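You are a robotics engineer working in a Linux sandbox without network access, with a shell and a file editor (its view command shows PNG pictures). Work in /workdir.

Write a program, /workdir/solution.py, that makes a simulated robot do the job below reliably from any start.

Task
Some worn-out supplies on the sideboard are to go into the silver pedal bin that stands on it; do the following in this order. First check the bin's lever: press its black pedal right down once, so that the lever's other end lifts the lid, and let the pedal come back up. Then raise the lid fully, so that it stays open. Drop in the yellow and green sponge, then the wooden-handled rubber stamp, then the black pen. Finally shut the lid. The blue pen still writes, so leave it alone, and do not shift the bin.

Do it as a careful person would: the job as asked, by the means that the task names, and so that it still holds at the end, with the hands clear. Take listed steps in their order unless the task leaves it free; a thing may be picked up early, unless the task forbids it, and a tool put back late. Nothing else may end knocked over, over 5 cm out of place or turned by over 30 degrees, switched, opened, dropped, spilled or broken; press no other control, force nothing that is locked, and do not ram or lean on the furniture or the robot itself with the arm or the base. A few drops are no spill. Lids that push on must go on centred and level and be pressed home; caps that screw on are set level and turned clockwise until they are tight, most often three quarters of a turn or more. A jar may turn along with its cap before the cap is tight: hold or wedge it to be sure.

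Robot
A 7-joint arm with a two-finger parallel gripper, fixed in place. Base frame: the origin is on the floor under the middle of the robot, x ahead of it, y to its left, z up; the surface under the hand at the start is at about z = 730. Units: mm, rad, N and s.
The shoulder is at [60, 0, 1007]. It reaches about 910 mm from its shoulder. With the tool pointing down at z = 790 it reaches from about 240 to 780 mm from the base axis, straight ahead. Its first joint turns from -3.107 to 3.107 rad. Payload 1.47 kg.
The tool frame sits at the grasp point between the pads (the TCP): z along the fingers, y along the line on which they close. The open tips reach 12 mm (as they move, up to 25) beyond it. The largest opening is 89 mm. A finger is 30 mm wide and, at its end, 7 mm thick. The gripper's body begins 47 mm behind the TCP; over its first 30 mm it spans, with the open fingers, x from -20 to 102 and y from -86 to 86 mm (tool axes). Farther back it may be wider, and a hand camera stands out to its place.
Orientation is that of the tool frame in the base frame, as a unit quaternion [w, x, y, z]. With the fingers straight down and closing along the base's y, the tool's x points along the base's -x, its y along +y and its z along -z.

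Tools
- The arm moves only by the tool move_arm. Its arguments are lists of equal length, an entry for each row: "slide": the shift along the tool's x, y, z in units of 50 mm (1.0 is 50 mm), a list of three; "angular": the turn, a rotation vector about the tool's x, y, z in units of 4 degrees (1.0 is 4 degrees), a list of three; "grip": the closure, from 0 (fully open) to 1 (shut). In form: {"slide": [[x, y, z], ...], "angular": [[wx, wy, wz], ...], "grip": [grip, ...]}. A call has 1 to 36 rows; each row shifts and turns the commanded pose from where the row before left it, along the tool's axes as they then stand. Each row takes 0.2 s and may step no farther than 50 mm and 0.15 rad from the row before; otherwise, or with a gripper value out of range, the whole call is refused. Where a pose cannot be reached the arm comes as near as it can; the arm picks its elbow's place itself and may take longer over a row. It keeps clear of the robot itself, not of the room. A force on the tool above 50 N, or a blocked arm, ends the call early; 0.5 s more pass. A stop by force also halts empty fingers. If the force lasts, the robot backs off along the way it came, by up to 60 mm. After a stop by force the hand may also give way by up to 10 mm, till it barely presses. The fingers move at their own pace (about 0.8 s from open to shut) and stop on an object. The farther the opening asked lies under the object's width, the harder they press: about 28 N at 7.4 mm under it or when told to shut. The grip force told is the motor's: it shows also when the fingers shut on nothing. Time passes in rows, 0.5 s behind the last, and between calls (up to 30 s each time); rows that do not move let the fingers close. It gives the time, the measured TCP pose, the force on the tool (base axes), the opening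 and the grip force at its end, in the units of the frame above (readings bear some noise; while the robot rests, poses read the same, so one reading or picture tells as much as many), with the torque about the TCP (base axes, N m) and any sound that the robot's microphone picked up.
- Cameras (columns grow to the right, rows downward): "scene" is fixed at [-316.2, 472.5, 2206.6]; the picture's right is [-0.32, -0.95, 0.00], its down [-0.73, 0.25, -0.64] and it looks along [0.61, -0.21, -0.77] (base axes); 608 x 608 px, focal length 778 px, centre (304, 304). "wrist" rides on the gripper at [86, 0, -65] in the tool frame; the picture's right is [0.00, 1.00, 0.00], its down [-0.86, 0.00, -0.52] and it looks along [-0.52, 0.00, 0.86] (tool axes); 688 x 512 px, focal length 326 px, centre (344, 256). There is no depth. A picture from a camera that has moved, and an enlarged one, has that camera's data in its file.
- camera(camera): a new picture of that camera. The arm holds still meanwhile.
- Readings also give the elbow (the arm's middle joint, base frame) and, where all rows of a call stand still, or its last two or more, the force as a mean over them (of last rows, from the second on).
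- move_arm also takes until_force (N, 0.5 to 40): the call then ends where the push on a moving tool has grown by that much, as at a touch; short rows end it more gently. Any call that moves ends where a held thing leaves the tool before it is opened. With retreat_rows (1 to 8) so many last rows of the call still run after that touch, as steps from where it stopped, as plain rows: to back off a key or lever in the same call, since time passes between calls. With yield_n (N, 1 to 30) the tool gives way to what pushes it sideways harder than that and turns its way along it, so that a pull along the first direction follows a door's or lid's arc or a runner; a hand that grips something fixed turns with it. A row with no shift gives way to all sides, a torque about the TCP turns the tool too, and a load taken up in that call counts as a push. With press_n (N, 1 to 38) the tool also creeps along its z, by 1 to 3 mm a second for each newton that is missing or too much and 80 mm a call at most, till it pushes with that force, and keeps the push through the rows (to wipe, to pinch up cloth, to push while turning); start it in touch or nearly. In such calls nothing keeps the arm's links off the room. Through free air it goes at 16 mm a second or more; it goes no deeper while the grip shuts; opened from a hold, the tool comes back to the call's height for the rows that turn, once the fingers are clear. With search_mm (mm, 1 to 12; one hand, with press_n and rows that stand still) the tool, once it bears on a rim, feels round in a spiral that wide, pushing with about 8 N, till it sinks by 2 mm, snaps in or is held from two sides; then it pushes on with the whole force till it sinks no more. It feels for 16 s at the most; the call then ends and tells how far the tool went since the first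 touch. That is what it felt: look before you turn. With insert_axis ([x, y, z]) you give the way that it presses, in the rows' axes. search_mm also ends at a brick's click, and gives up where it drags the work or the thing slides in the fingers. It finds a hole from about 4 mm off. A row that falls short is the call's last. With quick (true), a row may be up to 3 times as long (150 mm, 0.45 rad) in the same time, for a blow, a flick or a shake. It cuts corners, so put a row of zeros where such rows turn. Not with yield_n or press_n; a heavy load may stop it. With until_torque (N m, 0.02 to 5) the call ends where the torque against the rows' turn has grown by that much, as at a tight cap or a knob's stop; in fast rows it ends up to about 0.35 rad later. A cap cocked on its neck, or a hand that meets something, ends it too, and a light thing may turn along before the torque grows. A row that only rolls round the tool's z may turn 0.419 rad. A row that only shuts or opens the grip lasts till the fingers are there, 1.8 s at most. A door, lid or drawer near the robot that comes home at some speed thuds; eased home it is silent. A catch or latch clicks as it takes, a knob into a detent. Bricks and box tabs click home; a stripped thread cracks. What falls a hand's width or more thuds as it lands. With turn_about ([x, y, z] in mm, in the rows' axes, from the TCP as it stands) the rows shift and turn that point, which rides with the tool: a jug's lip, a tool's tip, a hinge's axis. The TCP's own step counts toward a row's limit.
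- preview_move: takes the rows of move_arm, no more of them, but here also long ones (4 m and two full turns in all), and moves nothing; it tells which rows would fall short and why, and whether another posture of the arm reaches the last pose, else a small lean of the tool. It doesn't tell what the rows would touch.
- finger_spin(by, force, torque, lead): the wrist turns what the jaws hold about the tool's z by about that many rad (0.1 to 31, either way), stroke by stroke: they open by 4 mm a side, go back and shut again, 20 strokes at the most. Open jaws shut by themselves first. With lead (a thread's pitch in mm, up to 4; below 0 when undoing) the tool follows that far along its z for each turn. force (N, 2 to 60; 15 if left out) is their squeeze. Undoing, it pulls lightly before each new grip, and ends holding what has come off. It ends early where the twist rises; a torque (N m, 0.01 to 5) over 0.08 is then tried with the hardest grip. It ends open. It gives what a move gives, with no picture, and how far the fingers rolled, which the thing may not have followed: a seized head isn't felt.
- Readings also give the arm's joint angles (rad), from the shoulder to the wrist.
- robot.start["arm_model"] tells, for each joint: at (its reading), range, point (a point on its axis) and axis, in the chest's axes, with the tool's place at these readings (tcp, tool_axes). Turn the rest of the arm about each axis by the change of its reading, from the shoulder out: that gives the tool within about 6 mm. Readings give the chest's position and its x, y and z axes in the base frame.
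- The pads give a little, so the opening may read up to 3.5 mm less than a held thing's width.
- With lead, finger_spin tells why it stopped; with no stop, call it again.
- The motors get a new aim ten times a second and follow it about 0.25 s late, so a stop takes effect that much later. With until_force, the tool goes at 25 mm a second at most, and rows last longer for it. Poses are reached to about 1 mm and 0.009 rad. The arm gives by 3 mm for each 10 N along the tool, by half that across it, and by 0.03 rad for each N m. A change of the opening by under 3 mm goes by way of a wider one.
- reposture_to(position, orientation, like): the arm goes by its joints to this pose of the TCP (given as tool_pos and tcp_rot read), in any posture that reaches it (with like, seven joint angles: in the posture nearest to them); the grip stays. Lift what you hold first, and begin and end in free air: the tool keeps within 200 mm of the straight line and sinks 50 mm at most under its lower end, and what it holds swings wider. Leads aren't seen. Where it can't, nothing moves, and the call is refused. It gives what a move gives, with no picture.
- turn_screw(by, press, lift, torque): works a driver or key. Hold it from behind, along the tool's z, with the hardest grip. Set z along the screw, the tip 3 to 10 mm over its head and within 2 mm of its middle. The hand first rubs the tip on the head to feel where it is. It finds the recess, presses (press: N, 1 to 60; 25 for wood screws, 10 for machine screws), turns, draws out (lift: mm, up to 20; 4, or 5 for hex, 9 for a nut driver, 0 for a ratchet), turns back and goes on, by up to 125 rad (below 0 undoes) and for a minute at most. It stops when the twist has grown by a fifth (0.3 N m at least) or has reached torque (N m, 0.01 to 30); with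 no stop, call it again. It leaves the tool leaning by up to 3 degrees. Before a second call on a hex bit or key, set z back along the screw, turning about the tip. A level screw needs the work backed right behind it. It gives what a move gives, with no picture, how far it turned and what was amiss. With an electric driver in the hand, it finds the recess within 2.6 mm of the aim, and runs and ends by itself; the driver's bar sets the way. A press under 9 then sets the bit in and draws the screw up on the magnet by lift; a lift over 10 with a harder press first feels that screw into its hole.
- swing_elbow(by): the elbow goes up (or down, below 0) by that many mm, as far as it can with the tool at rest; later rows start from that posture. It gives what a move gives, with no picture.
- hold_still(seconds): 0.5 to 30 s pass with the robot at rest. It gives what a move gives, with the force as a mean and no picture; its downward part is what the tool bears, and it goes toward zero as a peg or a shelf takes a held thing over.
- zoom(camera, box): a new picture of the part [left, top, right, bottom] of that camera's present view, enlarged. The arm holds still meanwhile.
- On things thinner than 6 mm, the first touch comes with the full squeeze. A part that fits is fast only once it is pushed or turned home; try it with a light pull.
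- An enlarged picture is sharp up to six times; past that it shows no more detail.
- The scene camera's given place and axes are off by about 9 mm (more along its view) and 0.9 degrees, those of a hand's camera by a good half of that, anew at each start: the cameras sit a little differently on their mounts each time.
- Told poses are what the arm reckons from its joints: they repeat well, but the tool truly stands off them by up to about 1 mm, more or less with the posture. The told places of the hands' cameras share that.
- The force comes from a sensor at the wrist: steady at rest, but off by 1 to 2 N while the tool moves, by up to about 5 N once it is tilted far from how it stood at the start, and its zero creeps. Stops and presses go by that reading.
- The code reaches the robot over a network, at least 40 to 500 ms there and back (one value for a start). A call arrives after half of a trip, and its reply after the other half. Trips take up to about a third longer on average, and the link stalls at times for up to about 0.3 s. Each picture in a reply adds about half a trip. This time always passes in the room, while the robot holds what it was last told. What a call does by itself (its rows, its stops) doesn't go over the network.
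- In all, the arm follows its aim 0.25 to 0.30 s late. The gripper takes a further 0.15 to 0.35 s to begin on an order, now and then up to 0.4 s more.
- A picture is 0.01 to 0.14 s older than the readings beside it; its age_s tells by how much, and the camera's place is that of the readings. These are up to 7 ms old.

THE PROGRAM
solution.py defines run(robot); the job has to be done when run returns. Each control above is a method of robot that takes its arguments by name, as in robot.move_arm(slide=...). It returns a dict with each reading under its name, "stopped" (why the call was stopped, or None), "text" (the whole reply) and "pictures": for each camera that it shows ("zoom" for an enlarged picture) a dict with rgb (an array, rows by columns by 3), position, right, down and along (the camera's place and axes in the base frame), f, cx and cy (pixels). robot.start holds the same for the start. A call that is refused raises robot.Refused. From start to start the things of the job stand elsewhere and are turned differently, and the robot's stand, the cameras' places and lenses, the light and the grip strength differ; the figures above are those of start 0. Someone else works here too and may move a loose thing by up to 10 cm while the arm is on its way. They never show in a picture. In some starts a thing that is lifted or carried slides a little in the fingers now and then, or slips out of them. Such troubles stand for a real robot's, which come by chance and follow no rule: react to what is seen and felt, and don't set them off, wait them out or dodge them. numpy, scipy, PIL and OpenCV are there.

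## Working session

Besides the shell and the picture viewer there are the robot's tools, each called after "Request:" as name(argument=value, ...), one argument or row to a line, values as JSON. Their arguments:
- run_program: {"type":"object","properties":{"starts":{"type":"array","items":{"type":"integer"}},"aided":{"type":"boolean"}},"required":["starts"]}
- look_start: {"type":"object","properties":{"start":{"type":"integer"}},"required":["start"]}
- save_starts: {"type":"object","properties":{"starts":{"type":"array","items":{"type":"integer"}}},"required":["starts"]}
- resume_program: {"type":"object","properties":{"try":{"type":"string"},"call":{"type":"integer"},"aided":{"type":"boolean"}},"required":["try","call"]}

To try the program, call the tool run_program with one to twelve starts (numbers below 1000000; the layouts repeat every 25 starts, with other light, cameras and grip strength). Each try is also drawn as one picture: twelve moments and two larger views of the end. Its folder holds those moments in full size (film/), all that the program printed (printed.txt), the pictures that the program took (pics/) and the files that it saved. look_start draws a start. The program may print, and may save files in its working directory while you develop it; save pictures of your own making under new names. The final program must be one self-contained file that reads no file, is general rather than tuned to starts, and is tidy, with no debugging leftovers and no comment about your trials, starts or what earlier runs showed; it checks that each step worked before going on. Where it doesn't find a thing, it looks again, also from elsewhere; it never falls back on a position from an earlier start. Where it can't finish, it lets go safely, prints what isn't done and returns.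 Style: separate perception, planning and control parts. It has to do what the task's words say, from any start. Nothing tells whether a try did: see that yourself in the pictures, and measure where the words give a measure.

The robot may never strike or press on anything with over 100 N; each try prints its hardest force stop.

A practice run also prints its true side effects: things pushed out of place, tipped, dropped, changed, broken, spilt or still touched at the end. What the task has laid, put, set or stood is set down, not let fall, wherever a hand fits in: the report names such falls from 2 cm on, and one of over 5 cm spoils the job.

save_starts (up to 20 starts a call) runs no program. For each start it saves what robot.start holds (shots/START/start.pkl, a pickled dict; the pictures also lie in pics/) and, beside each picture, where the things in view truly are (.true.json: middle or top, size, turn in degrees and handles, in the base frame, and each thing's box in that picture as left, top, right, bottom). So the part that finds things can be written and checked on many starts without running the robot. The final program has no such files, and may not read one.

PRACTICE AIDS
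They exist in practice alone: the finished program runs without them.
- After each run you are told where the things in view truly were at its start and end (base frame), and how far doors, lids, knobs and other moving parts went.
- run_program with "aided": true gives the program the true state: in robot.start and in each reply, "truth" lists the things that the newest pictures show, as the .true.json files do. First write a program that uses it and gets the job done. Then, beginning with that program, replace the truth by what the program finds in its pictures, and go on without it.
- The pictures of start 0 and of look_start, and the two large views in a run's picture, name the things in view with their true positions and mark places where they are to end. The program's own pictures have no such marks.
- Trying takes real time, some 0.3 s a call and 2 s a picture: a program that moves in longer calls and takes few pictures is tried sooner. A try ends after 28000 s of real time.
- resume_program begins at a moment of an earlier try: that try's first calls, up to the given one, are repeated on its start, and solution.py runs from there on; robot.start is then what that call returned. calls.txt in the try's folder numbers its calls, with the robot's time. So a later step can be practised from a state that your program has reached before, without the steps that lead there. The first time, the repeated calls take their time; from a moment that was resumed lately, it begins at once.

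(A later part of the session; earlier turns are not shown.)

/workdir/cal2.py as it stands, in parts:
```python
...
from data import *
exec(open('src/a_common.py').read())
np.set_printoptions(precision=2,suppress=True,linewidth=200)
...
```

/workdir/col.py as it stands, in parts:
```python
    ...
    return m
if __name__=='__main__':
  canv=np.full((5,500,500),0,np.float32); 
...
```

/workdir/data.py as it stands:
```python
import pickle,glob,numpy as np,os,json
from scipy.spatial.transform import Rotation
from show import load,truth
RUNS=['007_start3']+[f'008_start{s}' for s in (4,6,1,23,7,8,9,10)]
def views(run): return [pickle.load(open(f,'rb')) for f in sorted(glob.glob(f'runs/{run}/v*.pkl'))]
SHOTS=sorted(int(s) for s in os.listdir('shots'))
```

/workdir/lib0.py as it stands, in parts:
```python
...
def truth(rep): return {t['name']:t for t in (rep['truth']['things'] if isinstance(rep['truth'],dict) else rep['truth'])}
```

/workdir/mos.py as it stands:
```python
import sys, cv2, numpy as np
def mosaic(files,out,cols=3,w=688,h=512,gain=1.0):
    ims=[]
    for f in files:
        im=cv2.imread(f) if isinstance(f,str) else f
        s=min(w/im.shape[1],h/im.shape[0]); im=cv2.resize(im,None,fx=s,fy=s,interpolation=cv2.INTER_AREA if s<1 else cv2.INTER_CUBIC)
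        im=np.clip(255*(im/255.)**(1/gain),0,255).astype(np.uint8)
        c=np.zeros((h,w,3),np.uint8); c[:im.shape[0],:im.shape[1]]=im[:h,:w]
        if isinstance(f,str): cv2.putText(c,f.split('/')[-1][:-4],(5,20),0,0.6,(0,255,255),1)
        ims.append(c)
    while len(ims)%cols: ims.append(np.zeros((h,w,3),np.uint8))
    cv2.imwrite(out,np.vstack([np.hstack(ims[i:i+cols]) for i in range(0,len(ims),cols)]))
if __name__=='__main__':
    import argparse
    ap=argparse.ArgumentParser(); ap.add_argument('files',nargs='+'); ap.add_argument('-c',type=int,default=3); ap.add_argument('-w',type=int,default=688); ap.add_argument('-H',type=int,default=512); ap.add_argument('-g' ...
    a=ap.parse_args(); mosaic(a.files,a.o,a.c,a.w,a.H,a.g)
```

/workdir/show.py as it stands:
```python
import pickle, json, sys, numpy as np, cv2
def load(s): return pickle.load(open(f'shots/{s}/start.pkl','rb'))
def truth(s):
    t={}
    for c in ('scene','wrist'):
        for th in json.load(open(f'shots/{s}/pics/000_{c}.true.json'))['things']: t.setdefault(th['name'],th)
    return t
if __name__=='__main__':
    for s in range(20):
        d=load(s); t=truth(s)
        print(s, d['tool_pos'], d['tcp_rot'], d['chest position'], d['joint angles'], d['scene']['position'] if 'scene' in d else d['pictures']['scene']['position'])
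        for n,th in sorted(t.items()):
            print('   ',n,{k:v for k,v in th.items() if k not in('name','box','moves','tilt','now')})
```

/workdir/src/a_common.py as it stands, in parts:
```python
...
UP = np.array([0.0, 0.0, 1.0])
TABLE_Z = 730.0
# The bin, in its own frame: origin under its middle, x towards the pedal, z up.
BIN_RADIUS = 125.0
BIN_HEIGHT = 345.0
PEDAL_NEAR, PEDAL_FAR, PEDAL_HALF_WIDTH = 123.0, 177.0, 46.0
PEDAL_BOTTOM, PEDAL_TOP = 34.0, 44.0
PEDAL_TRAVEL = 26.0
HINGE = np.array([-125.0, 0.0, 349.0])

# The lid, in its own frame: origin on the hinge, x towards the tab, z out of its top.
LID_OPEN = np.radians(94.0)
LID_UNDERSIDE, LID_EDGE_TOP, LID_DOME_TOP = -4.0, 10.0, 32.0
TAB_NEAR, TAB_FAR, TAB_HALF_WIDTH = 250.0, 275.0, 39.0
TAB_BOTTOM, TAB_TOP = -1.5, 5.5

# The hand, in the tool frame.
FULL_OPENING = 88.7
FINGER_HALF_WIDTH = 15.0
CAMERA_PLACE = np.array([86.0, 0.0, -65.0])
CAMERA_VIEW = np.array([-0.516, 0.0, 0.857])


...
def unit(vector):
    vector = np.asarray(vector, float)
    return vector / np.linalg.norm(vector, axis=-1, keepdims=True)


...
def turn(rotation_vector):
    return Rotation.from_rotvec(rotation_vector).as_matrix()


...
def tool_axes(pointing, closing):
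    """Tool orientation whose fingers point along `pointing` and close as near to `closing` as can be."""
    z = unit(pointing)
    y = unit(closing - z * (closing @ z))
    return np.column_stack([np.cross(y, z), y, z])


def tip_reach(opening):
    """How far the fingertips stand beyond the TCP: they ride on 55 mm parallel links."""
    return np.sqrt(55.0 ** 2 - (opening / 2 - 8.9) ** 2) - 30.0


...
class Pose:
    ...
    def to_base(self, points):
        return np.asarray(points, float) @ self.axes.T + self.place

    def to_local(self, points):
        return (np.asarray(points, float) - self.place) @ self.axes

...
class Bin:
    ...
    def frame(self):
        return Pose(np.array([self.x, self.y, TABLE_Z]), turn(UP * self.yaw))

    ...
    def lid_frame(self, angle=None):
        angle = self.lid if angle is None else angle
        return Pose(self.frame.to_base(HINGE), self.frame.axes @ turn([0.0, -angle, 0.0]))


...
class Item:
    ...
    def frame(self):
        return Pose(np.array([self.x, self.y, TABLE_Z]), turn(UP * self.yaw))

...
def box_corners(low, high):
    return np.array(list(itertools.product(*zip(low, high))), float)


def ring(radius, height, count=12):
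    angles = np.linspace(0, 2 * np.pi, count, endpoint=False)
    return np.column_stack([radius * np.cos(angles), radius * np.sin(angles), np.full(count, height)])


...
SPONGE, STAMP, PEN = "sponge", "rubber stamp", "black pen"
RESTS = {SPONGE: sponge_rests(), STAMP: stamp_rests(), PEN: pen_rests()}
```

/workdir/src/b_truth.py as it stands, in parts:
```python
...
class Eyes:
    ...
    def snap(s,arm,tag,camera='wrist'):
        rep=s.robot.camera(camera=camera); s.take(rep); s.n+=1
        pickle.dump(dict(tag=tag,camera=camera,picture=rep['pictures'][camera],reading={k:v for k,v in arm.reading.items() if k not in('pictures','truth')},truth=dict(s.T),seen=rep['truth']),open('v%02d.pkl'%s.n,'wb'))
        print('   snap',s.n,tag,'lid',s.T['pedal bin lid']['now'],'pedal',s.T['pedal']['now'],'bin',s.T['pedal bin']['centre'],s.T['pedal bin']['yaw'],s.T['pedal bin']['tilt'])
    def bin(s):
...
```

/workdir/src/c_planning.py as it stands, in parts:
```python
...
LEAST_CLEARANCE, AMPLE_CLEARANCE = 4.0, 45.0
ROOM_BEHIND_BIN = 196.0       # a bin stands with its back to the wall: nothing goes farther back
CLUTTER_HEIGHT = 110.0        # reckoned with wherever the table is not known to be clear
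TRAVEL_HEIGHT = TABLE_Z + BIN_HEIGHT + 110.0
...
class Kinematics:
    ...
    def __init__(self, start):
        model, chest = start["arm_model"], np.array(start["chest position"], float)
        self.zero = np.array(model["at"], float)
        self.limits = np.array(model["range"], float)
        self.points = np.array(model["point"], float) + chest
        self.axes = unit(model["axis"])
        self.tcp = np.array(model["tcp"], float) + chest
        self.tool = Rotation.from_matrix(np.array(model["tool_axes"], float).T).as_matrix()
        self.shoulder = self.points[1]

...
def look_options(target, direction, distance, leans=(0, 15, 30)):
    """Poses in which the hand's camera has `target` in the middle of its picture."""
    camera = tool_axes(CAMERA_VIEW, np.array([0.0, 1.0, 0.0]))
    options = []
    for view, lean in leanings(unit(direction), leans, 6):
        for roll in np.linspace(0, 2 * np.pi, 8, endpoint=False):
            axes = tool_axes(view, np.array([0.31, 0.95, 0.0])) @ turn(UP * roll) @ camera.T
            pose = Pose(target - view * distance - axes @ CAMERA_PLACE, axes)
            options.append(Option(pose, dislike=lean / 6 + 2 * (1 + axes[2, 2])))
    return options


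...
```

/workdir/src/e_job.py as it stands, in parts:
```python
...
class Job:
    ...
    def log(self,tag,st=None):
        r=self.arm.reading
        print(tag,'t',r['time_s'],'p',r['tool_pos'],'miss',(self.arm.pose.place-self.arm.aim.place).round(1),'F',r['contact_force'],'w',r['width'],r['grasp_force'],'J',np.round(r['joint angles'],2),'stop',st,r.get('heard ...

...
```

View /workdir/my/m.png

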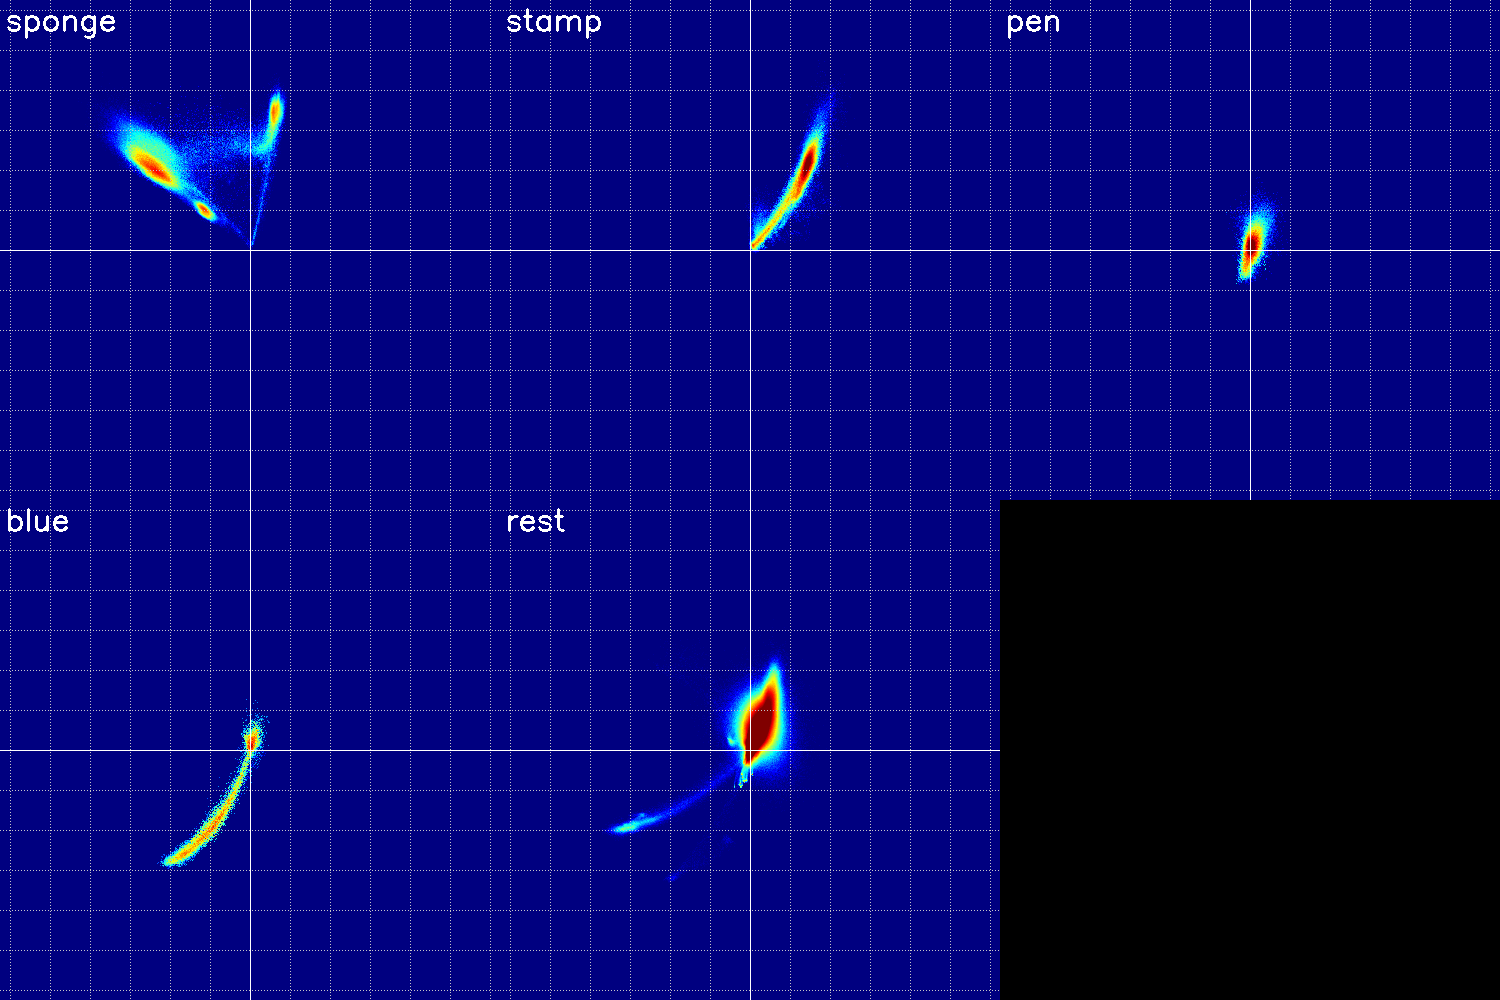

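```bash
cd /workdir; mkdir -p old; mv src/b_truth.py old/; cp -r src old/src1; python3 - <<'E'
s=open('src/a_common.py').read()
s=s.replace('''BIN_RADIUS = 125.0
BIN_HEIGHT = 345.0
PEDAL_NEAR, PEDAL_FAR, PEDAL_HALF_WIDTH = 123.0, 177.0, 46.0
PEDAL_BOTTOM, PEDAL_TOP = 34.0, 44.0
PEDAL_TRAVEL = 26.0
HINGE = np.array([-125.0, 0.0, 349.0])
''','''BIN_RADIUS, BIN_HEIGHT = 123.0, 346.0
FOOT_BAND_TOP, RIM_BAND_BOTTOM = 27.5, 338.0      # the black bands round its foot and its rim
PEDAL_NEAR, PEDAL_FAR, PEDAL_HALF_WIDTH = 123.0, 175.0, 47.0
PEDAL_BOTTOM, PEDAL_TOP = 36.0, 43.0
PEDAL_TRAVEL = 27.0
HINGE = np.array([-125.0, 0.0, 346.5])
''')
s=s.replace('''LID_UNDERSIDE, LID_EDGE_TOP, LID_DOME_TOP = -4.0, 10.0, 32.0
TAB_NEAR, TAB_FAR, TAB_HALF_WIDTH = 250.0, 275.0, 39.0
TAB_BOTTOM, TAB_TOP = -1.5, 5.5
''','''LID_UNDERSIDE, LID_EDGE_TOP, LID_DOME_TOP = -2.0, 12.0, 34.0
TAB_NEAR, TAB_FAR, TAB_HALF_WIDTH = 248.0, 272.5, 35.5
TAB_BOTTOM, TAB_TOP = 1.0, 6.0
''')
s=s.replace('''FINGER_HALF_WIDTH = 15.0
CAMERA_PLACE = np.array([86.0, 0.0, -65.0])
CAMERA_VIEW = np.array([-0.516, 0.0, 0.857])
''','''FINGER_HALF_WIDTH, FINGER_THICKNESS = 15.0, 7.0
CAMERA_PLACE = np.array([86.0, 0.0, -65.0])
CAMERA_AXES = Rotation.from_euler("zy", [90.0, -31.1], degrees=True).as_matrix()    # right, down, along
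''')
open('src/a_common.py','w').write(s)
E
cat > src/b_perception.py <<'E'
# ======================================================================================
# Perception
# ======================================================================================

MOUNT_DOUBT = np.array([4.0, 4.0, 5.0, 0.007, 0.007, 0.007, 0.01])    # shift, turn and focal length
LEAST_CONTRAST = 0.2
LEAST_BIN_MATCH, LEAST_ITEM_MATCH = 0.5, 0.55
SEARCH_RADIUS = 550.0         # round the bin, for the items


@dataclass(frozen=True)
class View:
    """A picture with its camera. Those of the hand's camera also tell where the tool and the fingers were."""
    rgb: np.ndarray
    grey: np.ndarray
    camera: Pose
    focal: float
    centre: np.ndarray
    tool: Pose = None
    opening: float = None

    @classmethod
    def of(cls, picture, opening=None):
        camera = Pose(np.array(picture["position"], float),
                      np.column_stack([picture[axis] for axis in ("right", "down", "along")]))
        rgb = cv2.GaussianBlur(np.asarray(picture["rgb"], np.float32), (0, 0), 0.9)
        view = cls(rgb, rgb.mean(2), camera, picture["f"], np.array([picture["cx"], picture["cy"]]) - 0.5)
        if opening is None:
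            return view
        axes = camera.axes @ CAMERA_AXES.T
        return replace(view, tool=Pose(camera.place - axes @ CAMERA_PLACE, axes), opening=min(opening, FULL_OPENING))

    def remounted(self, error):
        """The view with the hand camera's mounting error taken into account."""
        if self.tool is None:
            return self
        camera = Pose(self.camera.place + self.tool.axes @ error[:3], self.camera.axes @ turn(error[3:6]))
        return replace(self, camera=camera, focal=self.focal * (1 + error[6]))

    def project(self, points):
        local = self.camera.to_local(points)
        return local[..., :2] / np.maximum(local[..., 2:], 1e-3) * self.focal + self.centre

    def on_level(self, pixels, z):
        """The points at height `z` that the pixels show."""
        rays = np.insert((pixels - self.centre) / self.focal, 2, 1.0, -1) @ self.camera.axes.T
        return self.camera.place + rays * (z - self.camera.place[2]) / np.minimum(rays[..., 2:], -1e-3)

    def outline(self, solid):
        """The corners of a convex solid's outline in the picture, cut off where it reaches behind the camera."""
        depth = self.camera.to_local(solid)[:, 2:] - 8.0
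        ahead = depth[:, 0] > 0
        if not ahead.any():
            return np.full((3, 2), -1e4)
        share = depth[ahead, None] / (depth[ahead, None] - depth[None, ~ahead])
        cuts = solid[ahead, None] + share * (solid[None, ~ahead] - solid[ahead, None])
        return cv2.convexHull(self.project(np.vstack([solid[ahead], cuts.reshape(-1, 3)])).astype(np.float32))[:, 0]

    def cover(self, solids, window=None):
        """Mask of the pixels that convex solids cover, in the whole picture or in a window of slices."""
        rows, columns = window or np.s_[0:self.grey.shape[0], 0:self.grey.shape[1]]
        mask = np.zeros((rows.stop - rows.start, columns.stop - columns.start), np.uint8)
        for solid in solids:
            corners = (self.outline(solid) - [columns.start, rows.start]) * 8
            cv2.fillConvexPoly(mask, corners.round().astype(np.int32), 1, cv2.LINE_8, 3)
        return mask > 0

    def hand(self):
        """Convex solids round the fingers and their links."""
        if self.tool is None:
            return []
        half, tip = self.opening / 2, tip_reach(self.opening)
        boxes = [([-17, half - 2, tip - 40], [17, half + 10, tip + 2]),
                 ([-17, half - 2, tip - 50], [19, half + 18, tip - 16]),
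                 ([-20, half - 12, -60], [22, half + 34, tip - 36])]
        return [self.tool.to_base(box_corners(*box) * [1, side, 1]) for box in boxes for side in (1, -1)]


def pick(image, pixels, outside=np.nan):
    """The image's values at the pixels."""
    columns, rows = np.moveaxis(np.clip(pixels, -1, 1e4).round().astype(int), -1, 0)
    inside = (columns >= 0) & (rows >= 0) & (columns < image.shape[1]) & (rows < image.shape[0])
    return np.where(inside, image[rows * inside, columns * inside], outside)


def contrast(dark, light):
    """How much darker the first values are than the second, up to a cap; 0 where either is missing."""
    return np.nan_to_num(np.clip((light - dark) / (light + 10), -0.2, 0.45))


# ---- Edges between dark and light, for the bin and the fingers ----

@dataclass(frozen=True)
class Edges:
    """Points on a model's edges, each with the direction in the picture that leads from dark to light."""
    points: np.ndarray
    normals: np.ndarray

    def only(self, keep):
        return Edges(self.points[keep], self.normals[keep])

    def contrast_at(self, view, pixels):
        return contrast(pick(view.grey, pixels - 3 * self.normals), pick(view.grey, pixels + 3 * self.normals))

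    def find(self, view, pixels, reach):
        """How far along its normal each edge lies from its pixel; nan where there is none within `reach`."""
        steps = np.arange(-reach - 3, reach + 3.1, 0.5)
        spots = pixels[:, None] + self.normals[:, None] * steps[:, None]
        grey = ndimage.map_coordinates(view.grey, [spots[..., 1], spots[..., 0]], order=1, mode="nearest")
        slope, jump = grey[:, 8:-4] - grey[:, 4:-8], contrast(grey[:, :-12], grey[:, 12:])
        steps = steps[6:-6]
        best = np.argmax(slope * np.maximum(jump, 0) * np.exp(-0.5 * (steps / reach) ** 2), 1)
        found = (jump[np.arange(len(best)), best] > LEAST_CONTRAST) & (best > 0) & (best < len(steps) - 1)
        return np.where(found, steps[best], np.nan)


def line_edges(view, frame, points, along, dark_side):
    """Edges through points in a frame, with the directions in which they run and in which it is dark."""
    pixels, ahead, dark = (view.project(frame.to_base(points + step)) for step in (0, along, dark_side))
    normals = unit((ahead - pixels)[:, ::-1] * [1, -1] + 1e-9)
    return Edges(points, normals * np.where(np.sum(normals * (dark - pixels), 1) > 0, -1, 1)[:, None])


def outline_edges(view, frame, solid):
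    """The outline of a dark convex solid in a frame."""
    pixels = view.project(frame.to_base(solid))
    first = cv2.convexHull(pixels.astype(np.float32), returnPoints=False)[:, 0]
    sides = solid[np.roll(first, -1)] - solid[first]
    counts = (np.linalg.norm(sides, axis=1) / 5).astype(int)
    counts[counts < 3] = 0
    shares = np.concatenate([(np.arange(count) + 0.5) / max(count, 1) for count in counts])[:, None]
    along = np.repeat(sides, counts, 0)
    points = np.repeat(solid[first], counts, 0) + shares * along
    return line_edges(view, frame, points, unit(along), unit(solid.mean(0) - points))


def finger_edges(view):
    """The outlines of the open fingers' ends, in the tool frame."""
    wide, half, tip = FINGER_HALF_WIDTH, view.opening / 2, tip_reach(view.opening) - 1.0
    outer = half + FINGER_THICKNESS
    lines = np.array([[[wide, outer, tip - 14], [wide, outer, tip - 2], [0, -1, 0]],
                      [[wide, outer - 1, tip - 0.5], [wide, outer - 4, tip - 0.5], [0, 0, -1]],
                      [[wide - 4, half, tip], [4 - wide, half, tip], [0, 0, -1]],
                      [[-wide, half, tip - 5], [-wide, half, tip - 28], [1, 0, 0]]])
    start, end, dark_side = np.repeat(np.vstack([lines, lines * [1, -1, 1]]), 6, 0).transpose(1, 0, 2)
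    shares = np.resize(np.linspace(0, 1, 6), len(start))[:, None]
    edges = line_edges(view, view.tool, start + shares * (end - start), unit(end - start), dark_side)
    return edges.only(np.full(len(start), view.opening > 35))


def rounded_slab(near, far, half_width, bottom, top, radius):
    return np.vstack([centre + ring(radius, 0, 8) for centre in box_corners(
        [near + radius, radius - half_width, bottom], [far - radius, half_width - radius, top])])


PEDAL = rounded_slab(PEDAL_NEAR, PEDAL_FAR, PEDAL_HALF_WIDTH, PEDAL_BOTTOM, PEDAL_TOP, 10.0)
TAB = rounded_slab(TAB_NEAR - 13, TAB_FAR, TAB_HALF_WIDTH, TAB_BOTTOM, TAB_TOP, 7.0)


def bin_solids(bin_, margin=0.0):
    """The bin's body, pedal, tab and lid as convex solids."""
    radius, lid = BIN_RADIUS + margin, bin_.lid_frame()
    body = np.vstack([ring(radius, 0, 24), ring(radius, BIN_HEIGHT, 24)])
    dome = np.vstack([ring(radius, LID_UNDERSIDE, 24), ring(radius, LID_EDGE_TOP, 24), ring(60, LID_DOME_TOP)])
    pedal, tab = (solid + margin * unit(solid - solid.mean(0)) for solid in (PEDAL, TAB))
    return [bin_.frame.to_base(body), bin_.frame.to_base(pedal), lid.to_base(tab), lid.to_base(dome - HINGE * [1, 0, 0])]


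def in_sight(view, frame, edges, hiding):
    """Those of the edges that lie in the picture and clear of the solids in `hiding`."""
    hidden = ndimage.binary_dilation(view.cover(view.hand() + hiding), iterations=3, border_value=1)
    return edges.only(~pick(hidden, view.project(frame.to_base(edges.points)), True))


def bin_edges(view, bin_):
    """The edges in sight of the pedal, of the foot's band and of the rim's band, in the bin's frame."""
    body, pedal, tab, _ = bin_solids(bin_)
    eye, outward = bin_.frame.to_local(view.camera.place), ring(1.0, 0.0, 90)
    parts = outline_edges(view, bin_.frame, PEDAL)
    parts = [in_sight(view, bin_.frame, parts.only(parts.points[:, 0] > PEDAL_NEAR + 7), [body] * bool(eye[0] < BIN_RADIUS))]
    for height, dark_side in ((FOOT_BAND_TOP, -UP), (RIM_BAND_BOTTOM, UP)):
        points = outward * BIN_RADIUS + UP * height
        band = line_edges(view, bin_.frame, points, np.cross(UP, outward), dark_side)
        parts.append(in_sight(view, bin_.frame, band.only(np.sum(outward * unit(eye - points), 1) > 0.12), [pedal, tab]))
    return parts


def fit_edges(views, bin_, mount, reaches):
    """Adjust the bin's place and the camera's mounting error till their edges fall on those in the views."""
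    def unpack(values):
        return replace(bin_, x=values[0], y=values[1], yaw=values[2]), values[3:]

    def misses(values):
        trial_bin, trial_mount = unpack(values)
        errors = [trial_mount / MOUNT_DOUBT, (values[:3] - first) / [30.0, 30.0, 0.3]]
        for view, on_bin, edges, targets in sightings:
            points = (trial_bin.frame if on_bin else view.tool).to_base(edges.points)
            errors.append(np.sum((view.remounted(trial_mount).project(points) - targets) * edges.normals, 1))
        return np.concatenate(errors)

    first = np.array([bin_.x, bin_.y, bin_.yaw])
    for reach in reaches:
        sightings = []
        for raw in views:
            view = raw.remounted(mount)
            parts = [(True, edges) for edges in bin_edges(view, bin_)]
            for on_bin, edges in parts + ([] if view.tool is None else [(False, finger_edges(view))]):
                pixels = view.project((bin_.frame if on_bin else view.tool).to_base(edges.points))
                offsets = edges.find(view, pixels, reach)
                found = np.isfinite(offsets)
                sightings.append((raw, on_bin, edges.only(found), (pixels + edges.normals * offsets[:, None])[found]))
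        result = optimize.least_squares(misses, np.r_[bin_.x, bin_.y, bin_.yaw, mount], loss="soft_l1",
                                        f_scale=reach / 6, x_scale=np.r_[4.0, 4.0, 0.03, MOUNT_DOUBT], max_nfev=8)
        bin_, mount = unpack(result.x)
    return bin_, mount


def bin_match(view, bin_):
    """The share of the bin's edges that the view shows where they should be: for the pedal, and for the bands."""
    hits = [np.abs(edges.find(view, view.project(bin_.frame.to_base(edges.points)), 4)) < 2.1
            for edges in bin_edges(view, bin_)]
    return [part.sum() / max(len(part), 10) for part in (hits[0], np.concatenate(hits[1:]))]


def mount_from_fingers(view):
    """A first guess at the camera's mounting error, from where the fingers stand in its picture."""
    edges = finger_edges(view)
    shifts = np.array(list(itertools.product(np.arange(-15.0, 15.1, 1.5), repeat=3)))
    pixels = view.project(view.tool.to_base(edges.points - shifts[:, None]))
    scores = edges.contrast_at(view, pixels).mean(1) - 0.002 * np.linalg.norm(shifts, axis=1)
    return np.append(shifts[np.argmax(scores)], np.zeros(4))


def bin_guesses(view, count=4):
    """The likeliest places of the bin anywhere in reach, from its two dark bands and its dark pedal."""
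    grey = np.where(view.cover(view.hand()), np.nan, view.grey)
    darkest = np.where(np.isnan(grey), np.nan, ndimage.minimum_filter(view.grey, 3))

    def at(image, centres, angles, radius, height):
        spots = np.stack([radius * np.cos(angles), radius * np.sin(angles), 0 * angles + TABLE_Z + height], -1)
        return pick(image, view.project(centres + spots))

    centres = np.array(list(itertools.product(np.arange(100.0, 1000, 6), np.arange(-900.0, 900, 6), [0.0])))[:, None]
    to_eye = view.camera.place - centres
    facing = np.arctan2(to_eye[..., 1], to_eye[..., 0]) + np.radians(np.arange(-56, 57, 14))
    foot = contrast(at(darkest, centres, facing, BIN_RADIUS, FOOT_BAND_TOP / 2),
                    np.minimum(at(grey, centres, facing, BIN_RADIUS, FOOT_BAND_TOP + 22),
                               at(grey, centres, facing, BIN_RADIUS + 22, 0.0)))
    rim = contrast(at(darkest, centres, facing, BIN_RADIUS, RIM_BAND_BOTTOM + 4),
                   at(grey, centres, facing, BIN_RADIUS, RIM_BAND_BOTTOM - 25))
    bands = foot.mean(1) + 0.6 * rim.mean(1)
    likely = np.argsort(-bands)[:1500]

    yaws = np.radians(np.arange(0, 360, 3))[:, None]
    tread = np.array([[x, y] for x in (PEDAL_NEAR + 14, PEDAL_FAR - 10) for y in (-34, 0, 34)])
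    beside = np.array([[PEDAL_FAR + 22, y] for y in (-34, 0, 34)] + [[PEDAL_FAR - 14, y] for y in (-64, 64)])
    dark, light = (at(grey, centres[likely, None], yaws + np.arctan2(spots[:, 1], spots[:, 0]),
                      np.hypot(*spots.T), PEDAL_TOP) for spots in (tread, beside))
    scores = bands[likely, None] + contrast(dark.max(2, keepdims=True), light).mean(2)

    guesses = []
    for index in np.argsort(-scores.max(1)):
        x, y, _ = centres[likely[index], 0]
        if len(guesses) < count and all(np.hypot(x - other.x, y - other.y) > 40 for other in guesses):
            guesses.append(Bin(x, y, yaws[np.argmax(scores[index]), 0]))
    return guesses


# ---- The lid ----

def mouth_darkness(view, bin_, table_grey):
    """The share of the bin's mouth that looks black, as it does with the lid up; None if too little is in sight."""
    spots = bin_.mouth + np.vstack([ring(radius, 0.0, 24) for radius in (40, 70, 95)])
    grey = pick(np.where(view.cover(view.hand()), np.nan, view.grey), view.project(spots))
    seen = np.isfinite(grey)
    if seen.mean() < 0.3 or unit(view.camera.place - bin_.mouth)[2] < 0.3:
        return None
    return np.mean(grey[seen] < 0.3 * table_grey)


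def raised_lid_angle(view, bin_):
    """The angle of a lid that stands up, from its dark tab; None if that is not seen."""
    angles = np.radians(np.arange(70.0, 100.0, 0.5))
    scores = []
    for angle in angles:
        lid = bin_.lid_frame(angle)
        edges = outline_edges(view, lid, TAB)
        edges = in_sight(view, lid, edges.only(edges.points[:, 0] > TAB_NEAR + 2), [])
        scores.append(edges.contrast_at(view, view.project(lid.to_base(edges.points))).sum() / max(len(edges.points), 12))
    return angles[np.argmax(scores)] if max(scores) > LEAST_CONTRAST else None


# ---- The items ----

def table_colour(view, bin_):
    """The colour of the lit table before the bin, which is taken for white."""
    spots = np.vstack([ring(radius, 0.0, 60) for radius in (170, 200, 230)])
    pixels = view.project(bin_.frame.to_base(spots[spots[:, 0] > 0]))
    free = ~pick(view.cover(view.hand() + bin_solids(bin_)), pixels, True)
    colours = np.column_stack([pick(view.rgb[..., channel], pixels[free]) for channel in range(3)])
    return np.median(colours[colours.sum(1) >= np.median(colours.sum(1))], 0)


def colour_masks(view, white):
    """The pixels that have each item's colours, and those that are blue."""
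    logs = np.log(view.rgb * white[1] / white + 6)
    red, blue = logs[..., 0] - logs[..., 1], logs[..., 2] - logs[..., 1]
    bright = view.grey > 12
    green = (red < -0.13) & (blue < -0.08)
    yellow = (blue < -0.42) & (red < 0.2)
    wood = (red > 0.15) & (blue < -0.12) & (red + 0.3 * blue > 0.05)
    black = view.grey < 0.5 * ndimage.grey_closing(view.grey, 45)
    return {SPONGE: (green | yellow) & bright, STAMP: wood & bright, PEN: black}, (blue > 0.2) & (red < 0)


def item_solids(item):
    return [item.frame.to_base(part) for part in item.rest.parts]


def fit_item(view, name, blob, visible, seed):
    """Lay the item on the table, in any of its rests, so that its outline agrees best with the blob."""
    rows, columns = np.nonzero(blob)
    pixels = np.column_stack([columns, rows]).astype(float)
    pad = int(np.ptp(pixels, axis=0).max())
    window = tuple(slice(max(0, spots.min() - pad), min(size, spots.max() + pad + 1))
                   for spots, size in zip((rows, columns), blob.shape))

    def overlap(item):
        outline = view.cover(item_solids(item), window) & visible[window]
        return np.sum(outline & blob[window]) / np.sum(outline | blob[window])

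    def refined(item):
        def moved(step):
            return replace(item, x=item.x + 6 * step[0], y=item.y + 6 * step[1], yaw=item.yaw + 0.12 * step[2])
        result = optimize.minimize(lambda step: -overlap(moved(step)), np.zeros(3), method="Nelder-Mead", options={
            "initial_simplex": np.vstack([np.zeros(3), np.eye(3)]), "xatol": 0.04, "fatol": 0.003, "maxfev": 120})
        return replace(moved(result.x), match=-result.fun)

    guesses = [] if seed is None else [seed]
    for rest in RESTS[name]:
        middle = np.vstack(rest.parts).mean(0)
        spots = view.on_level(pixels, TABLE_Z + middle[2])
        long_way = np.linalg.eigh(np.cov(spots[:, :2].T))[1][:, 1]
        for yaw in np.arctan2(long_way[1], long_way[0]) + np.radians(np.arange(0, 360, 30)):
            x, y, _ = spots.mean(0) - turn(UP * yaw) @ middle
            guesses.append(Item(name, rest, x, y, yaw))
    guesses.sort(key=overlap, reverse=True)
    best_of_each_rest = {id(guess.rest): guess for guess in reversed(guesses)}
    return max(map(refined, guesses[1:3] + list(best_of_each_rest.values())), key=lambda item: item.match)


def share_in_sight(view, item, visible):
    """How much of the item's outline lies in the picture and is not hidden."""
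    solids = item_solids(item)
    height, width = visible.shape
    whole = view.cover(solids, np.s_[-height:2 * height, -width:2 * width])
    return np.sum(view.cover(solids) & visible) / max(whole.sum(), 1)


class Eyes:
    """Makes sense of views, and learns on the way how the hand's camera sits on its mount."""

    def __init__(self, first_view):
        self.mount = mount_from_fingers(first_view)
        self.bin_views = []
        self.white = None

    def search_bin(self, view):
        """The bin's place from a view of any camera, or None."""
        guesses = bin_guesses(view.remounted(self.mount))
        fits = [fit_edges([view], guess, self.mount, (8, 4, 3)) for guess in guesses]
        matches = [min(bin_match(view.remounted(mount), bin_)) for bin_, mount in fits]
        self.bin_views = []
        return fits[np.argmax(matches)][0] if max(matches) >= LEAST_BIN_MATCH else None

    def confirm_bin(self, view, bin_, with_pedal=True):
        """The bin's place made more exact with a view of the hand's camera, or None if it is not there."""
        views = self.bin_views[-4:] + [view]
        bin_, mount = fit_edges(views, bin_, self.mount, (12, 6, 3, 3))
        pedal, bands = bin_match(view.remounted(mount), bin_)
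        if bands < LEAST_BIN_MATCH or (with_pedal and pedal < LEAST_BIN_MATCH):
            return None
        self.bin_views, self.mount = views, mount
        if self.white is None:
            self.white = table_colour(view.remounted(mount), bin_)
        return bin_

    def lid_angle(self, view, bin_):
        """0 for a shut lid, the angle of one that stands up, None if the view does not tell."""
        view = view.remounted(self.mount)
        darkness = mouth_darkness(view, bin_, self.white.mean())
        if darkness is None:
            return None
        return raised_lid_angle(view, bin_) if darkness > 0.4 else 0.0

    def mouth_is_open(self, view, bin_):
        darkness = mouth_darkness(view.remounted(self.mount), bin_, self.white.mean())
        return darkness is not None and darkness > 0.3

    def find_item(self, view, bin_, name, last_seen=None):
        """Where the item lies on the table, or None. What is blue is not the black pen."""
        view = view.remounted(self.mount)
        visible = ~view.cover(view.hand() + bin_solids(bin_, 5.0))
        masks, blue = colour_masks(view, self.white)
        mask = masks[name] & visible
        labels, count = ndimage.label(ndimage.binary_dilation(mask, iterations=4))
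        labels[~ndimage.binary_closing(mask, iterations=2)] = 0
        found = []
        for label in 1 + np.flatnonzero(np.bincount(labels.ravel(), minlength=count + 1)[1:] > 60):
            blob = labels == label
            if self._could_be(view, bin_, name, blob) and blue[blob].mean() < 0.1:
                item = fit_item(view, name, blob, visible, last_seen)
                if item.match >= LEAST_ITEM_MATCH and share_in_sight(view, item, visible) > 0.6:
                    found.append(item)
        return max(found, key=lambda item: item.match, default=None)

    def still_there(self, view, item):
        """Whether the item's colours fill the place where it was seen."""
        view = view.remounted(self.mount)
        outline = view.cover(item_solids(item)) & ~view.cover(view.hand())
        mask = ndimage.binary_dilation(colour_masks(view, self.white)[0][item.name], iterations=8)
        return mask[outline].sum() >= 0.65 * outline.sum()

    @staticmethod
    def _could_be(view, bin_, name, blob):
        """Whether a blob lies on the table near the bin, and is of about the item's size."""
        rest = RESTS[name][0]
        place = view.on_level(np.array(ndimage.center_of_mass(blob))[::-1], TABLE_Z + rest.grip_height / 2)
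        local = bin_.frame.to_local(place)
        if np.hypot(local[0], local[1]) > SEARCH_RADIUS or local[0] < -ROOM_BEHIND_BIN:
            return False
        areas = [view.cover(item_solids(Item(name, rest, *place[:2], yaw))).sum() for yaw in (0, np.pi / 2)]
        return 0.3 * min(areas) < blob.sum() < 2.5 * max(areas)


E
python3 - <<'E'
s=open('/workdir/src/c_planning.py').read()
s=s.replace("ROOM_BEHIND_BIN = 196.0       # a bin stands with its back to the wall: nothing goes farther back\n","")
s=s.replace('''    camera = tool_axes(CAMERA_VIEW, np.array([0.0, 1.0, 0.0]))
''','').replace("@ camera.T","@ CAMERA_AXES.T")
open('/workdir/src/c_planning.py','w').write(s)
s=open('/workdir/src/a_common.py').read()
s=s.replace("HINGE = np.array([-125.0, 0.0, 346.5])\n","HINGE = np.array([-125.0, 0.0, 346.5])\nROOM_BEHIND_BIN = 196.0       # a bin stands with its back to the wall: nothing goes farther back\n")
open('/workdir/src/a_common.py','w').write(s)
E
cat > t1.py <<'E'
import sys,time
from data import *
exec(open('src/a_common.py').read()); exec(open('src/b_perception.py').read())
np.set_printoptions(precision=1,suppress=True,linewidth=200)
def tb(t): return Bin(t['centre'][0],t['centre'][1],np.radians(t['yaw']-90))
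def err(b,t): return 'None' if b is None else str(np.array([b.x-t.x,b.y-t.y,(np.degrees(b.yaw-t.yaw)+180)%360-180]))
def ierr(it,t):
    if it is None: return 'None'
    return '%s r%d m%.2f'%(np.array([it.x-t['centre'][0],it.y-t['centre'][1]]),[r is it.rest for r in RESTS[it.name]].index(True),it.match)
if __name__=='__main__':
  print(CAMERA_AXES.round(2))
  for s in SHOTS:
    d=load(s); T=truth(s); t=tb(T['pedal bin']); t0=time.time()
    w=View.of(d['pictures']['wrist'],d['width']); sc=View.of(d['pictures']['scene']); E=Eyes(w); m0=E.mount[:3]
    bs=E.search_bin(sc); bw=E.search_bin(w); b=bw and E.confirm_bin(w,bw)
    print(s,'scene',err(bs,t),bs and np.round(bin_match(sc,bs),1),'wrist',err(b,t),b and np.round(bin_match(w.remounted(E.mount),b),1),m0-E.mount[:3],end=' ')
    if b:
        for n,l in ((SPONGE,(130,210)),(STAMP,(-10,210)),(PEN,(149,-175))): print('|',ierr(E.find_item(w,b,n),dict(centre=t.frame.to_base([*l,0]))),end=' ')
    print('%.0fs'%(time.time()-t0),flush=True)
E
python3 t1.py
```

```text
[[ 0.  -0.9 -0.5]
 [ 1.   0.   0. ]
 [ 0.  -0.5  0.9]]
0 scene [-12.9 -17.6   0.3] [0.9 0.8] wrist [-1.9  3.1  0.3] [0.9 1. ] [ 1.2  0.6 -0.8] | [0.2 1.1] r0 m0.97 | [0.8 0.1] r0 m0.80 | [-3.4 10.3] r0 m0.69 2s
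1 scene [-3.5 13.8 -1.8] [0.9 0.8] wrist [-1.3  4.6  0.4] [0.9 1. ] [-0.3  0.6 -0.9] | [0.6 2.3] r0 m0.98 | [2.4 2.2] r0 m0.78 | [-0.5  0.5] r0 m0.68 2s
2 scene [ 8.6 -9.2  0.2] [1.  0.9] wrist [-1.3  5.5  0.3] [0.9 1. ] [ 0.8 -0.3 -0.5] | [0.3 4.1] r0 m0.95 | [2.8 3.8] r0 m0.77 | [-2.7  8.5] r0 m0.74 2s
3 scene [19.9 15.   1.8] [0.9 0.9] wrist [1.9 5.8 0.2] [0.9 1. ] [-0.4  0.3 -1. ] | [3.2 5.1] r0 m0.94 | [6.7 5.6] r0 m0.78 | [1.4 4.8] r0 m0.66 2s
4 scene [-11.7   4.5   0.1] [1.  0.8] wrist [ 1.9 -1.3  0.1] [1. 1.] [ 1.2  0.2 -1.4] | [ 1.6 -1.8] r0 m0.98 | [ 2.8 -2.5] r0 m0.79 | [4.5 2.5] r0 m0.70 2s
5 scene [-15.4  19.8   0.1] [0.9 0.9] wrist [2.5 3.7 0.1] [0.9 1. ] [ 0.5 -0.4 -0.2] | [2.5 2.2] r0 m0.98 | [8.6 3.5] r0 m0.77 | [2.  3.3] r0 m0.71 2s
6 scene [16.5 14.  -0.4] [1.  0.9] wrist [-0.2 -0.4 -0. ] [1. 1.] [0.7 0.3 0. ] | [-0.3 -1. ] r0 m0.98 | [-0.7  0.8] r0 m0.78 | [-5.3 -5. ] r0 m0.64 2s
7 scene [ -4.  -13.8   0.1] [0.9 0.9] wrist [-0.6  1.5 -0.1] [0.9 1. ] [ 0.6  0.  -2.3] | [-1.3  1. ] r0 m0.97 | [ 2.8 -1.4] r0 m0.81 | [-1.4 -1.7] r0 m0.81 2s
8 scene [  7.6 -12.2  -1.5] [0.9 0.7] wrist [ 1.1 -0.3  0.2] [0.9 1. ] [ 0.5  0.2 -2.1] | [ 1.6 -2.1] r0 m0.98 | [ 5.9 -3.3] r0 m0.81 | [ 0.3 -0.3] r0 m0.78 2s
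9 scene [ -4.1 -17.4  -4.5] [0.7 0.7] wrist [-1.2  3.6  0.2] [0.9 1. ] [ 0.1 -0.8 -0.1] | [-0.7  2.2] r0 m0.98 | [2.9 0.7] r0 m0.81 | [-2.6  2.2] r0 m0.82 2s
10 scene [17.8 -0.8 -1.2] [0.9 0.8] wrist [ 1.9  0.1 -0.1] [0.9 1. ] [ 0.2  0.7 -1. ] | [ 2. -1.] r0 m0.98 | [ 4.8 -1.4] r0 m0.82 | [1.  2.6] r0 m0.85 2s
11 scene [-6.6 27.6 -1.1] [0.8 0.8] wrist [0.3 3.5 0.1] [0.9 1. ] [ 0.7 -2.2 -1. ] | [0.5 2.8] r0 m0.99 | [5.3 0.4] r0 m0.83 | [-0.4  3. ] r0 m0.80 2s
12 scene [-9.3 -3.2 -0.1] [0.8 0.9] wrist [0.1 3.  0.3] [0.9 1. ] [ 0.4 -0.1 -1.2] | [1.4 1.1] r0 m0.99 | [6.9 0.7] r0 m0.84 | [-1.6 -1.9] r0 m0.83 2s
13 scene [ -6.9 -37.3  -3.7] [0.8 0.6] wrist [ 2.2  1.4 -0.1] [0.9 1. ] [ 0.5  0.5 -0.5] | [1.5 1.1] r0 m0.95 | [ 0.5 -1.5] r0 m0.78 | [2.6 2.7] r0 m0.73 2s
14 scene [  8.5 -15.2  -1. ] [0.9 1. ] wrist [1.2 3.6 0. ] [0.9 1. ] [ 1.  -0.5 -0.8] | [1.1 2.5] r0 m0.99 | [3.  0.6] r0 m0.81 | [1.2 4.6] r0 m0.77 2s
15 scene [-28.3  11.1  -0.6] [0.8 1. ] wrist [ 7.3 -0.8 -0.3] [0.9 1. ] [ 0.2 -2.1 -0.7] | [ 6.7 -1.2] r0 m0.97 | [ 6.2 -0.1] r0 m0.79 | [15.4  6.4] r0 m0.66 2s
16 scene [  1.8 -11.7  -0.7] [0.8 0.9] wrist [ 1.5 -3.8 -0.3] [0.9 1. ] [ 0.7  0.2 -0.2] | [ 1.3 -2.8] r0 m0.95 | [ 2.4 -5.9] r0 m0.77 | [8.1 0.8] r0 m0.76 2s
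17 scene [-2.9  1.   0.2] [1.  0.9] wrist [-1.3  2.3  0.3] [1. 1.] [ 0.2 -0.5  0.6] | [-1.4  1.3] r0 m0.98 | [-0.4  2.3] r0 m0.78 | [3.3 9. ] r0 m0.66 2s
18 scene [ -6.2   2.9 -10.1] [0.7 0.9] wrist [2.2 4.6 0.2] [0.9 1. ] [ 0.1 -0.8 -1.2] | [3.8 2.6] r0 m0.95 | [7.9 3.3] r0 m0.77 | [1.6 3.8] r0 m0.63 2s
19 scene [ -6.1 -17.5   0.4] [0.8 0.9] wrist [ 0.3 -1.1  0.6] [0.9 1. ] [-0.4  0.3  0.5] | [ 4.4 -1.6] r0 m0.94 | [ 3.2 -2.8] r0 m0.74 | [ 1.3 -3.2] r0 m0.63 2s
20 scene [ 6.3  0.5 -0.5] [0.8 0.9] wrist [-1.   0.9  0. ] [0.9 1. ] [-0.1 -0.8 -3. ] | [-2.2  0.7] r0 m0.95 | [3.  1.6] r0 m0.78 | [-2.1  1. ] r0 m0.72 2s
21 scene [ -2.3 -14.4  -0.9] [0.9 0.9] wrist [ 2.1 -0.3  0. ] [0.9 1. ] [ 0.9  1.1 -2. ] | [ 1.4 -1.7] r0 m0.99 | [ 7.5 -2.7] r0 m0.82 | [ 1.5 -0.4] r0 m0.81 2s
22 scene [ 27.2 -12.4   0.2] [1.  0.9] wrist [ 2.9  3.2 -0.1] [0.9 1. ] [ 0.  -0.5 -0.6] | [5.3 3. ] r0 m0.93 | [4.8 0.8] r0 m0.76 | [ 2.1 -1. ] r0 m0.62 2s
23 scene [-46.2  -3.7  -2.3] [0.8 0.8] wrist [-8.5  3.7  1.8] [0.9 1. ] [0.3 2.4 0.5] | [-3.9  0.2] r0 m0.97 | [1.2 3.3] r0 m0.77 | [-14.3  -4.7] r0 m0.73 3s
24 scene [ 5.7 -2.7 -0.4] [1.  0.8] wrist [1.6 4.8 0.1] [0.9 1. ] [ 1.1 -0.2 -0.8] | [2.4 3. ] r0 m0.99 | [6.1 1.7] r0 m0.83 | [1.3 5.6] r0 m0.78 2s
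25 scene [-8.9 -9.5 -0.6] [1.  0.8] wrist [-0.   3.9  0. ] [0.9 1. ] [ 0.7 -1.6 -1.4] | [-0.   2.4] r0 m0.97 | [3.4 0.9] r0 m0.79 | [-0.8 11.8] r0 m0.74 2s
26 scene [ 21.1 -27.3   1.2] [0.9 1. ] wrist [6.5 2.6 0.1] [0.9 1. ] [ 1.4 -0.7 -1.4] | [7.9 1. ] r0 m0.97 | [10.8  0.7] r0 m0.79 | [5.8 4.6] r0 m0.66 2s
29 scene [-4.1  3.3 -0.5] [1.  0.9] wrist [ 3.7  0.6 -0.1] [0.9 1. ] [-0.4 -0.7 -0.6] | [ 2.7 -0.4] r0 m0.97 | [ 4.5 -0.2] r0 m0.77 | [13.5 11.8] r0 m0.67 2s
31 scene None None wrist [-1.   0.8  0.4] [1. 1.] [ 0.2 -0.8  0.5] | [-0.9 -0.1] r0 m0.97 | [-0.7  2.5] r0 m0.79 | [3.5 7.8] r0 m0.64 2s
44 scene [ -9.  -21.8  -0. ] [1.  0.9] wrist [0.9 2.4 0.1] [0.9 1. ] [ 0.2 -0.2 -0.5] | [1.  0.7] r0 m0.98 | [ 3.3 -0.2] r0 m0.80 | [-0.5 -1.1] r0 m0.76 2s
54 scene [-1.9  0.7 -3. ] [0.8 0.8] wrist [2.6 0.3 0.1] [0.9 1. ] [-0.9  0.1 -0. ] | [ 2.  -0.6] r0 m0.97 | [ 2.1 -0.1] r0 m0.80 | [7.  5.9] r0 m0.76 2s
56 scene [-11.8  -0.1   0.6] [1.  0.9] wrist [-0.7 -2.7  0.1] [1. 1.] [ 1.1 -0.  -1.6] | [-1.8 -3.9] r0 m0.98 | [-0.6 -6.7] r0 m0.80 | [7.2 5.5] r0 m0.68 2s
67 scene [  2.8 -10.3   1.5] [1.  0.9] wrist [ 1.4 -0.4  0.3] [1. 1.] [0.1 0.6 0.8] | [ 0.8 -2.1] r0 m0.97 | [ 1.7 -3.5] r0 m0.79 | [6.3 5. ] r0 m0.67 2s
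79 scene [12.3  8.7 -1.3] [0.9 0.9] wrist [0.9 1.9 0.2] [1. 1.] [ 0.3 -0.7 -0.5] | [0.3 0.9] r0 m0.97 | [-0.4  1.9] r0 m0.80 | [5.2 8.7] r0 m0.79 2s
81 scene [17.7  2.6 -0.8] [1.  0.9] wrist [-0.2  2.6  0.2] [1. 1.] [ 0.2 -0.4  0.3] | [-0.5  1.9] r0 m0.96 | [-0.5  3.1] r0 m0.78 | [-5.5  0.1] r0 m0.63 2s
```

```bash
cd /workdir; cat > t2.py <<'E'
from t1 import *
_,M=pickle.load(open('my/cal.pkl','rb'))
S={STAMP:[],PEN:[]}
for r,m in zip(RUNS,M):
    m=m*[1,1,1,.01,.01,.01,.01]; white=None
    for d in views(r):
        if d['camera']!='wrist': continue
        v=View.of(d['picture'],d['reading']['width']).remounted(m); b=tb(d['truth']['pedal bin'])
        if white is None: white=table_colour(v,b)
        for n,k,tags in((STAMP,'rubber stamp',('look2','pedal','lid_before','grip sponge','grip rubber stamp')),(PEN,'pen',('look2','grip black pen'))):
            if d['tag'] in tags and not(n==STAMP and d['truth']['pedal bin lid']['now']>5 and d['tag']=='lid_before'):
                t=d['truth'][k]; it=Item(n,RESTS[n][0],*t['centre'][:2],np.radians(t['yaw'])); vis=~v.cover(v.hand()+bin_solids(b,5))
                if share_in_sight(v,it,vis)<0.9: continue
                c=v.cover(item_solids(it)); ys,xs=np.nonzero(c); w=np.s_[max(0,ys.min()-15):min(512,ys.max()+15),max(0,xs.min()-15):min(688,xs.max()+15)]
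                mk=ndimage.binary_closing(colour_masks(v,white)[0][n]&vis,iterations=2)&ndimage.binary_dilation(c,iterations=12); S[n].append((v,it,w,mk[w],vis[w]))
def stamp(p):
    z0,z1,a,b,rn,zn,rk,zk,top=p
    return (rounded_slab(-a,a,b,z0,z1,4),np.vstack([ring(rn+1,z1),ring(rn,zn)]),np.vstack([ring(rn,zn)]+[ring(rk*np.cos(q),zk+(top-zk if q>0 else rk)*np.sin(q)) for q in np.radians([-25,0,25,50,75])]))
def pen(p):
    r,l,r2,l2=p; return (np.vstack([ring(q,al,8) for q,al in((r2,-l2),(r,-l),(r,l),(r2,l2))])[:,[2,0,1]]+[0,0,5],)
def score(n,parts):
    o=[]
    for v,it,w,mk,vis in S[n]:
        c=v.cover([it.frame.to_base(p) for p in parts],w)&vis; o.append((c&mk).sum()/(c|mk).sum())
    return np.mean(o)
for n,f,p in((STAMP,stamp,[3,20,31,16,8,40,16,61,78]),(PEN,pen,[5,56,2,69])):
    p=np.array(p,float); best=score(n,f(p)); print(len(S[n]),score(n,RESTS[n][0].parts),best)
    for st in(2,2,1,1,.5,.5):
        for i in range(len(p)):
            for sg in(1,-1):
                while True:
                    q=p.copy(); q[i]+=sg*st; s=score(n,f(q))
                    if s>best+1e-4: p,best=q,s
                    else: break
    print(n,p,best)
out=[]
for n in S:
  for v,it,w,mk,vis in S[n][2::3][:8]:
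    im=np.clip(v.rgb[w][:,:,::-1]*1.3,0,255).astype(np.uint8).copy(); im[mk^ndimage.binary_erosion(mk)]=(0,255,0); out.append(im)
from mos import mosaic; mosaic(out,'my/m.png',6,250,250)
E
python3 t2.py
```

```text
34 0.7771051730855651 0.7986675892104566
rubber stamp [ 3.5 15.5 29.5 14.   6.  35.5 15.  62.  76. ] 0.8855590700048055
20 0.6662231455235398 0.6662231455235398
black pen [ 5. 57.  0. 62.] 0.6989924361057134
```

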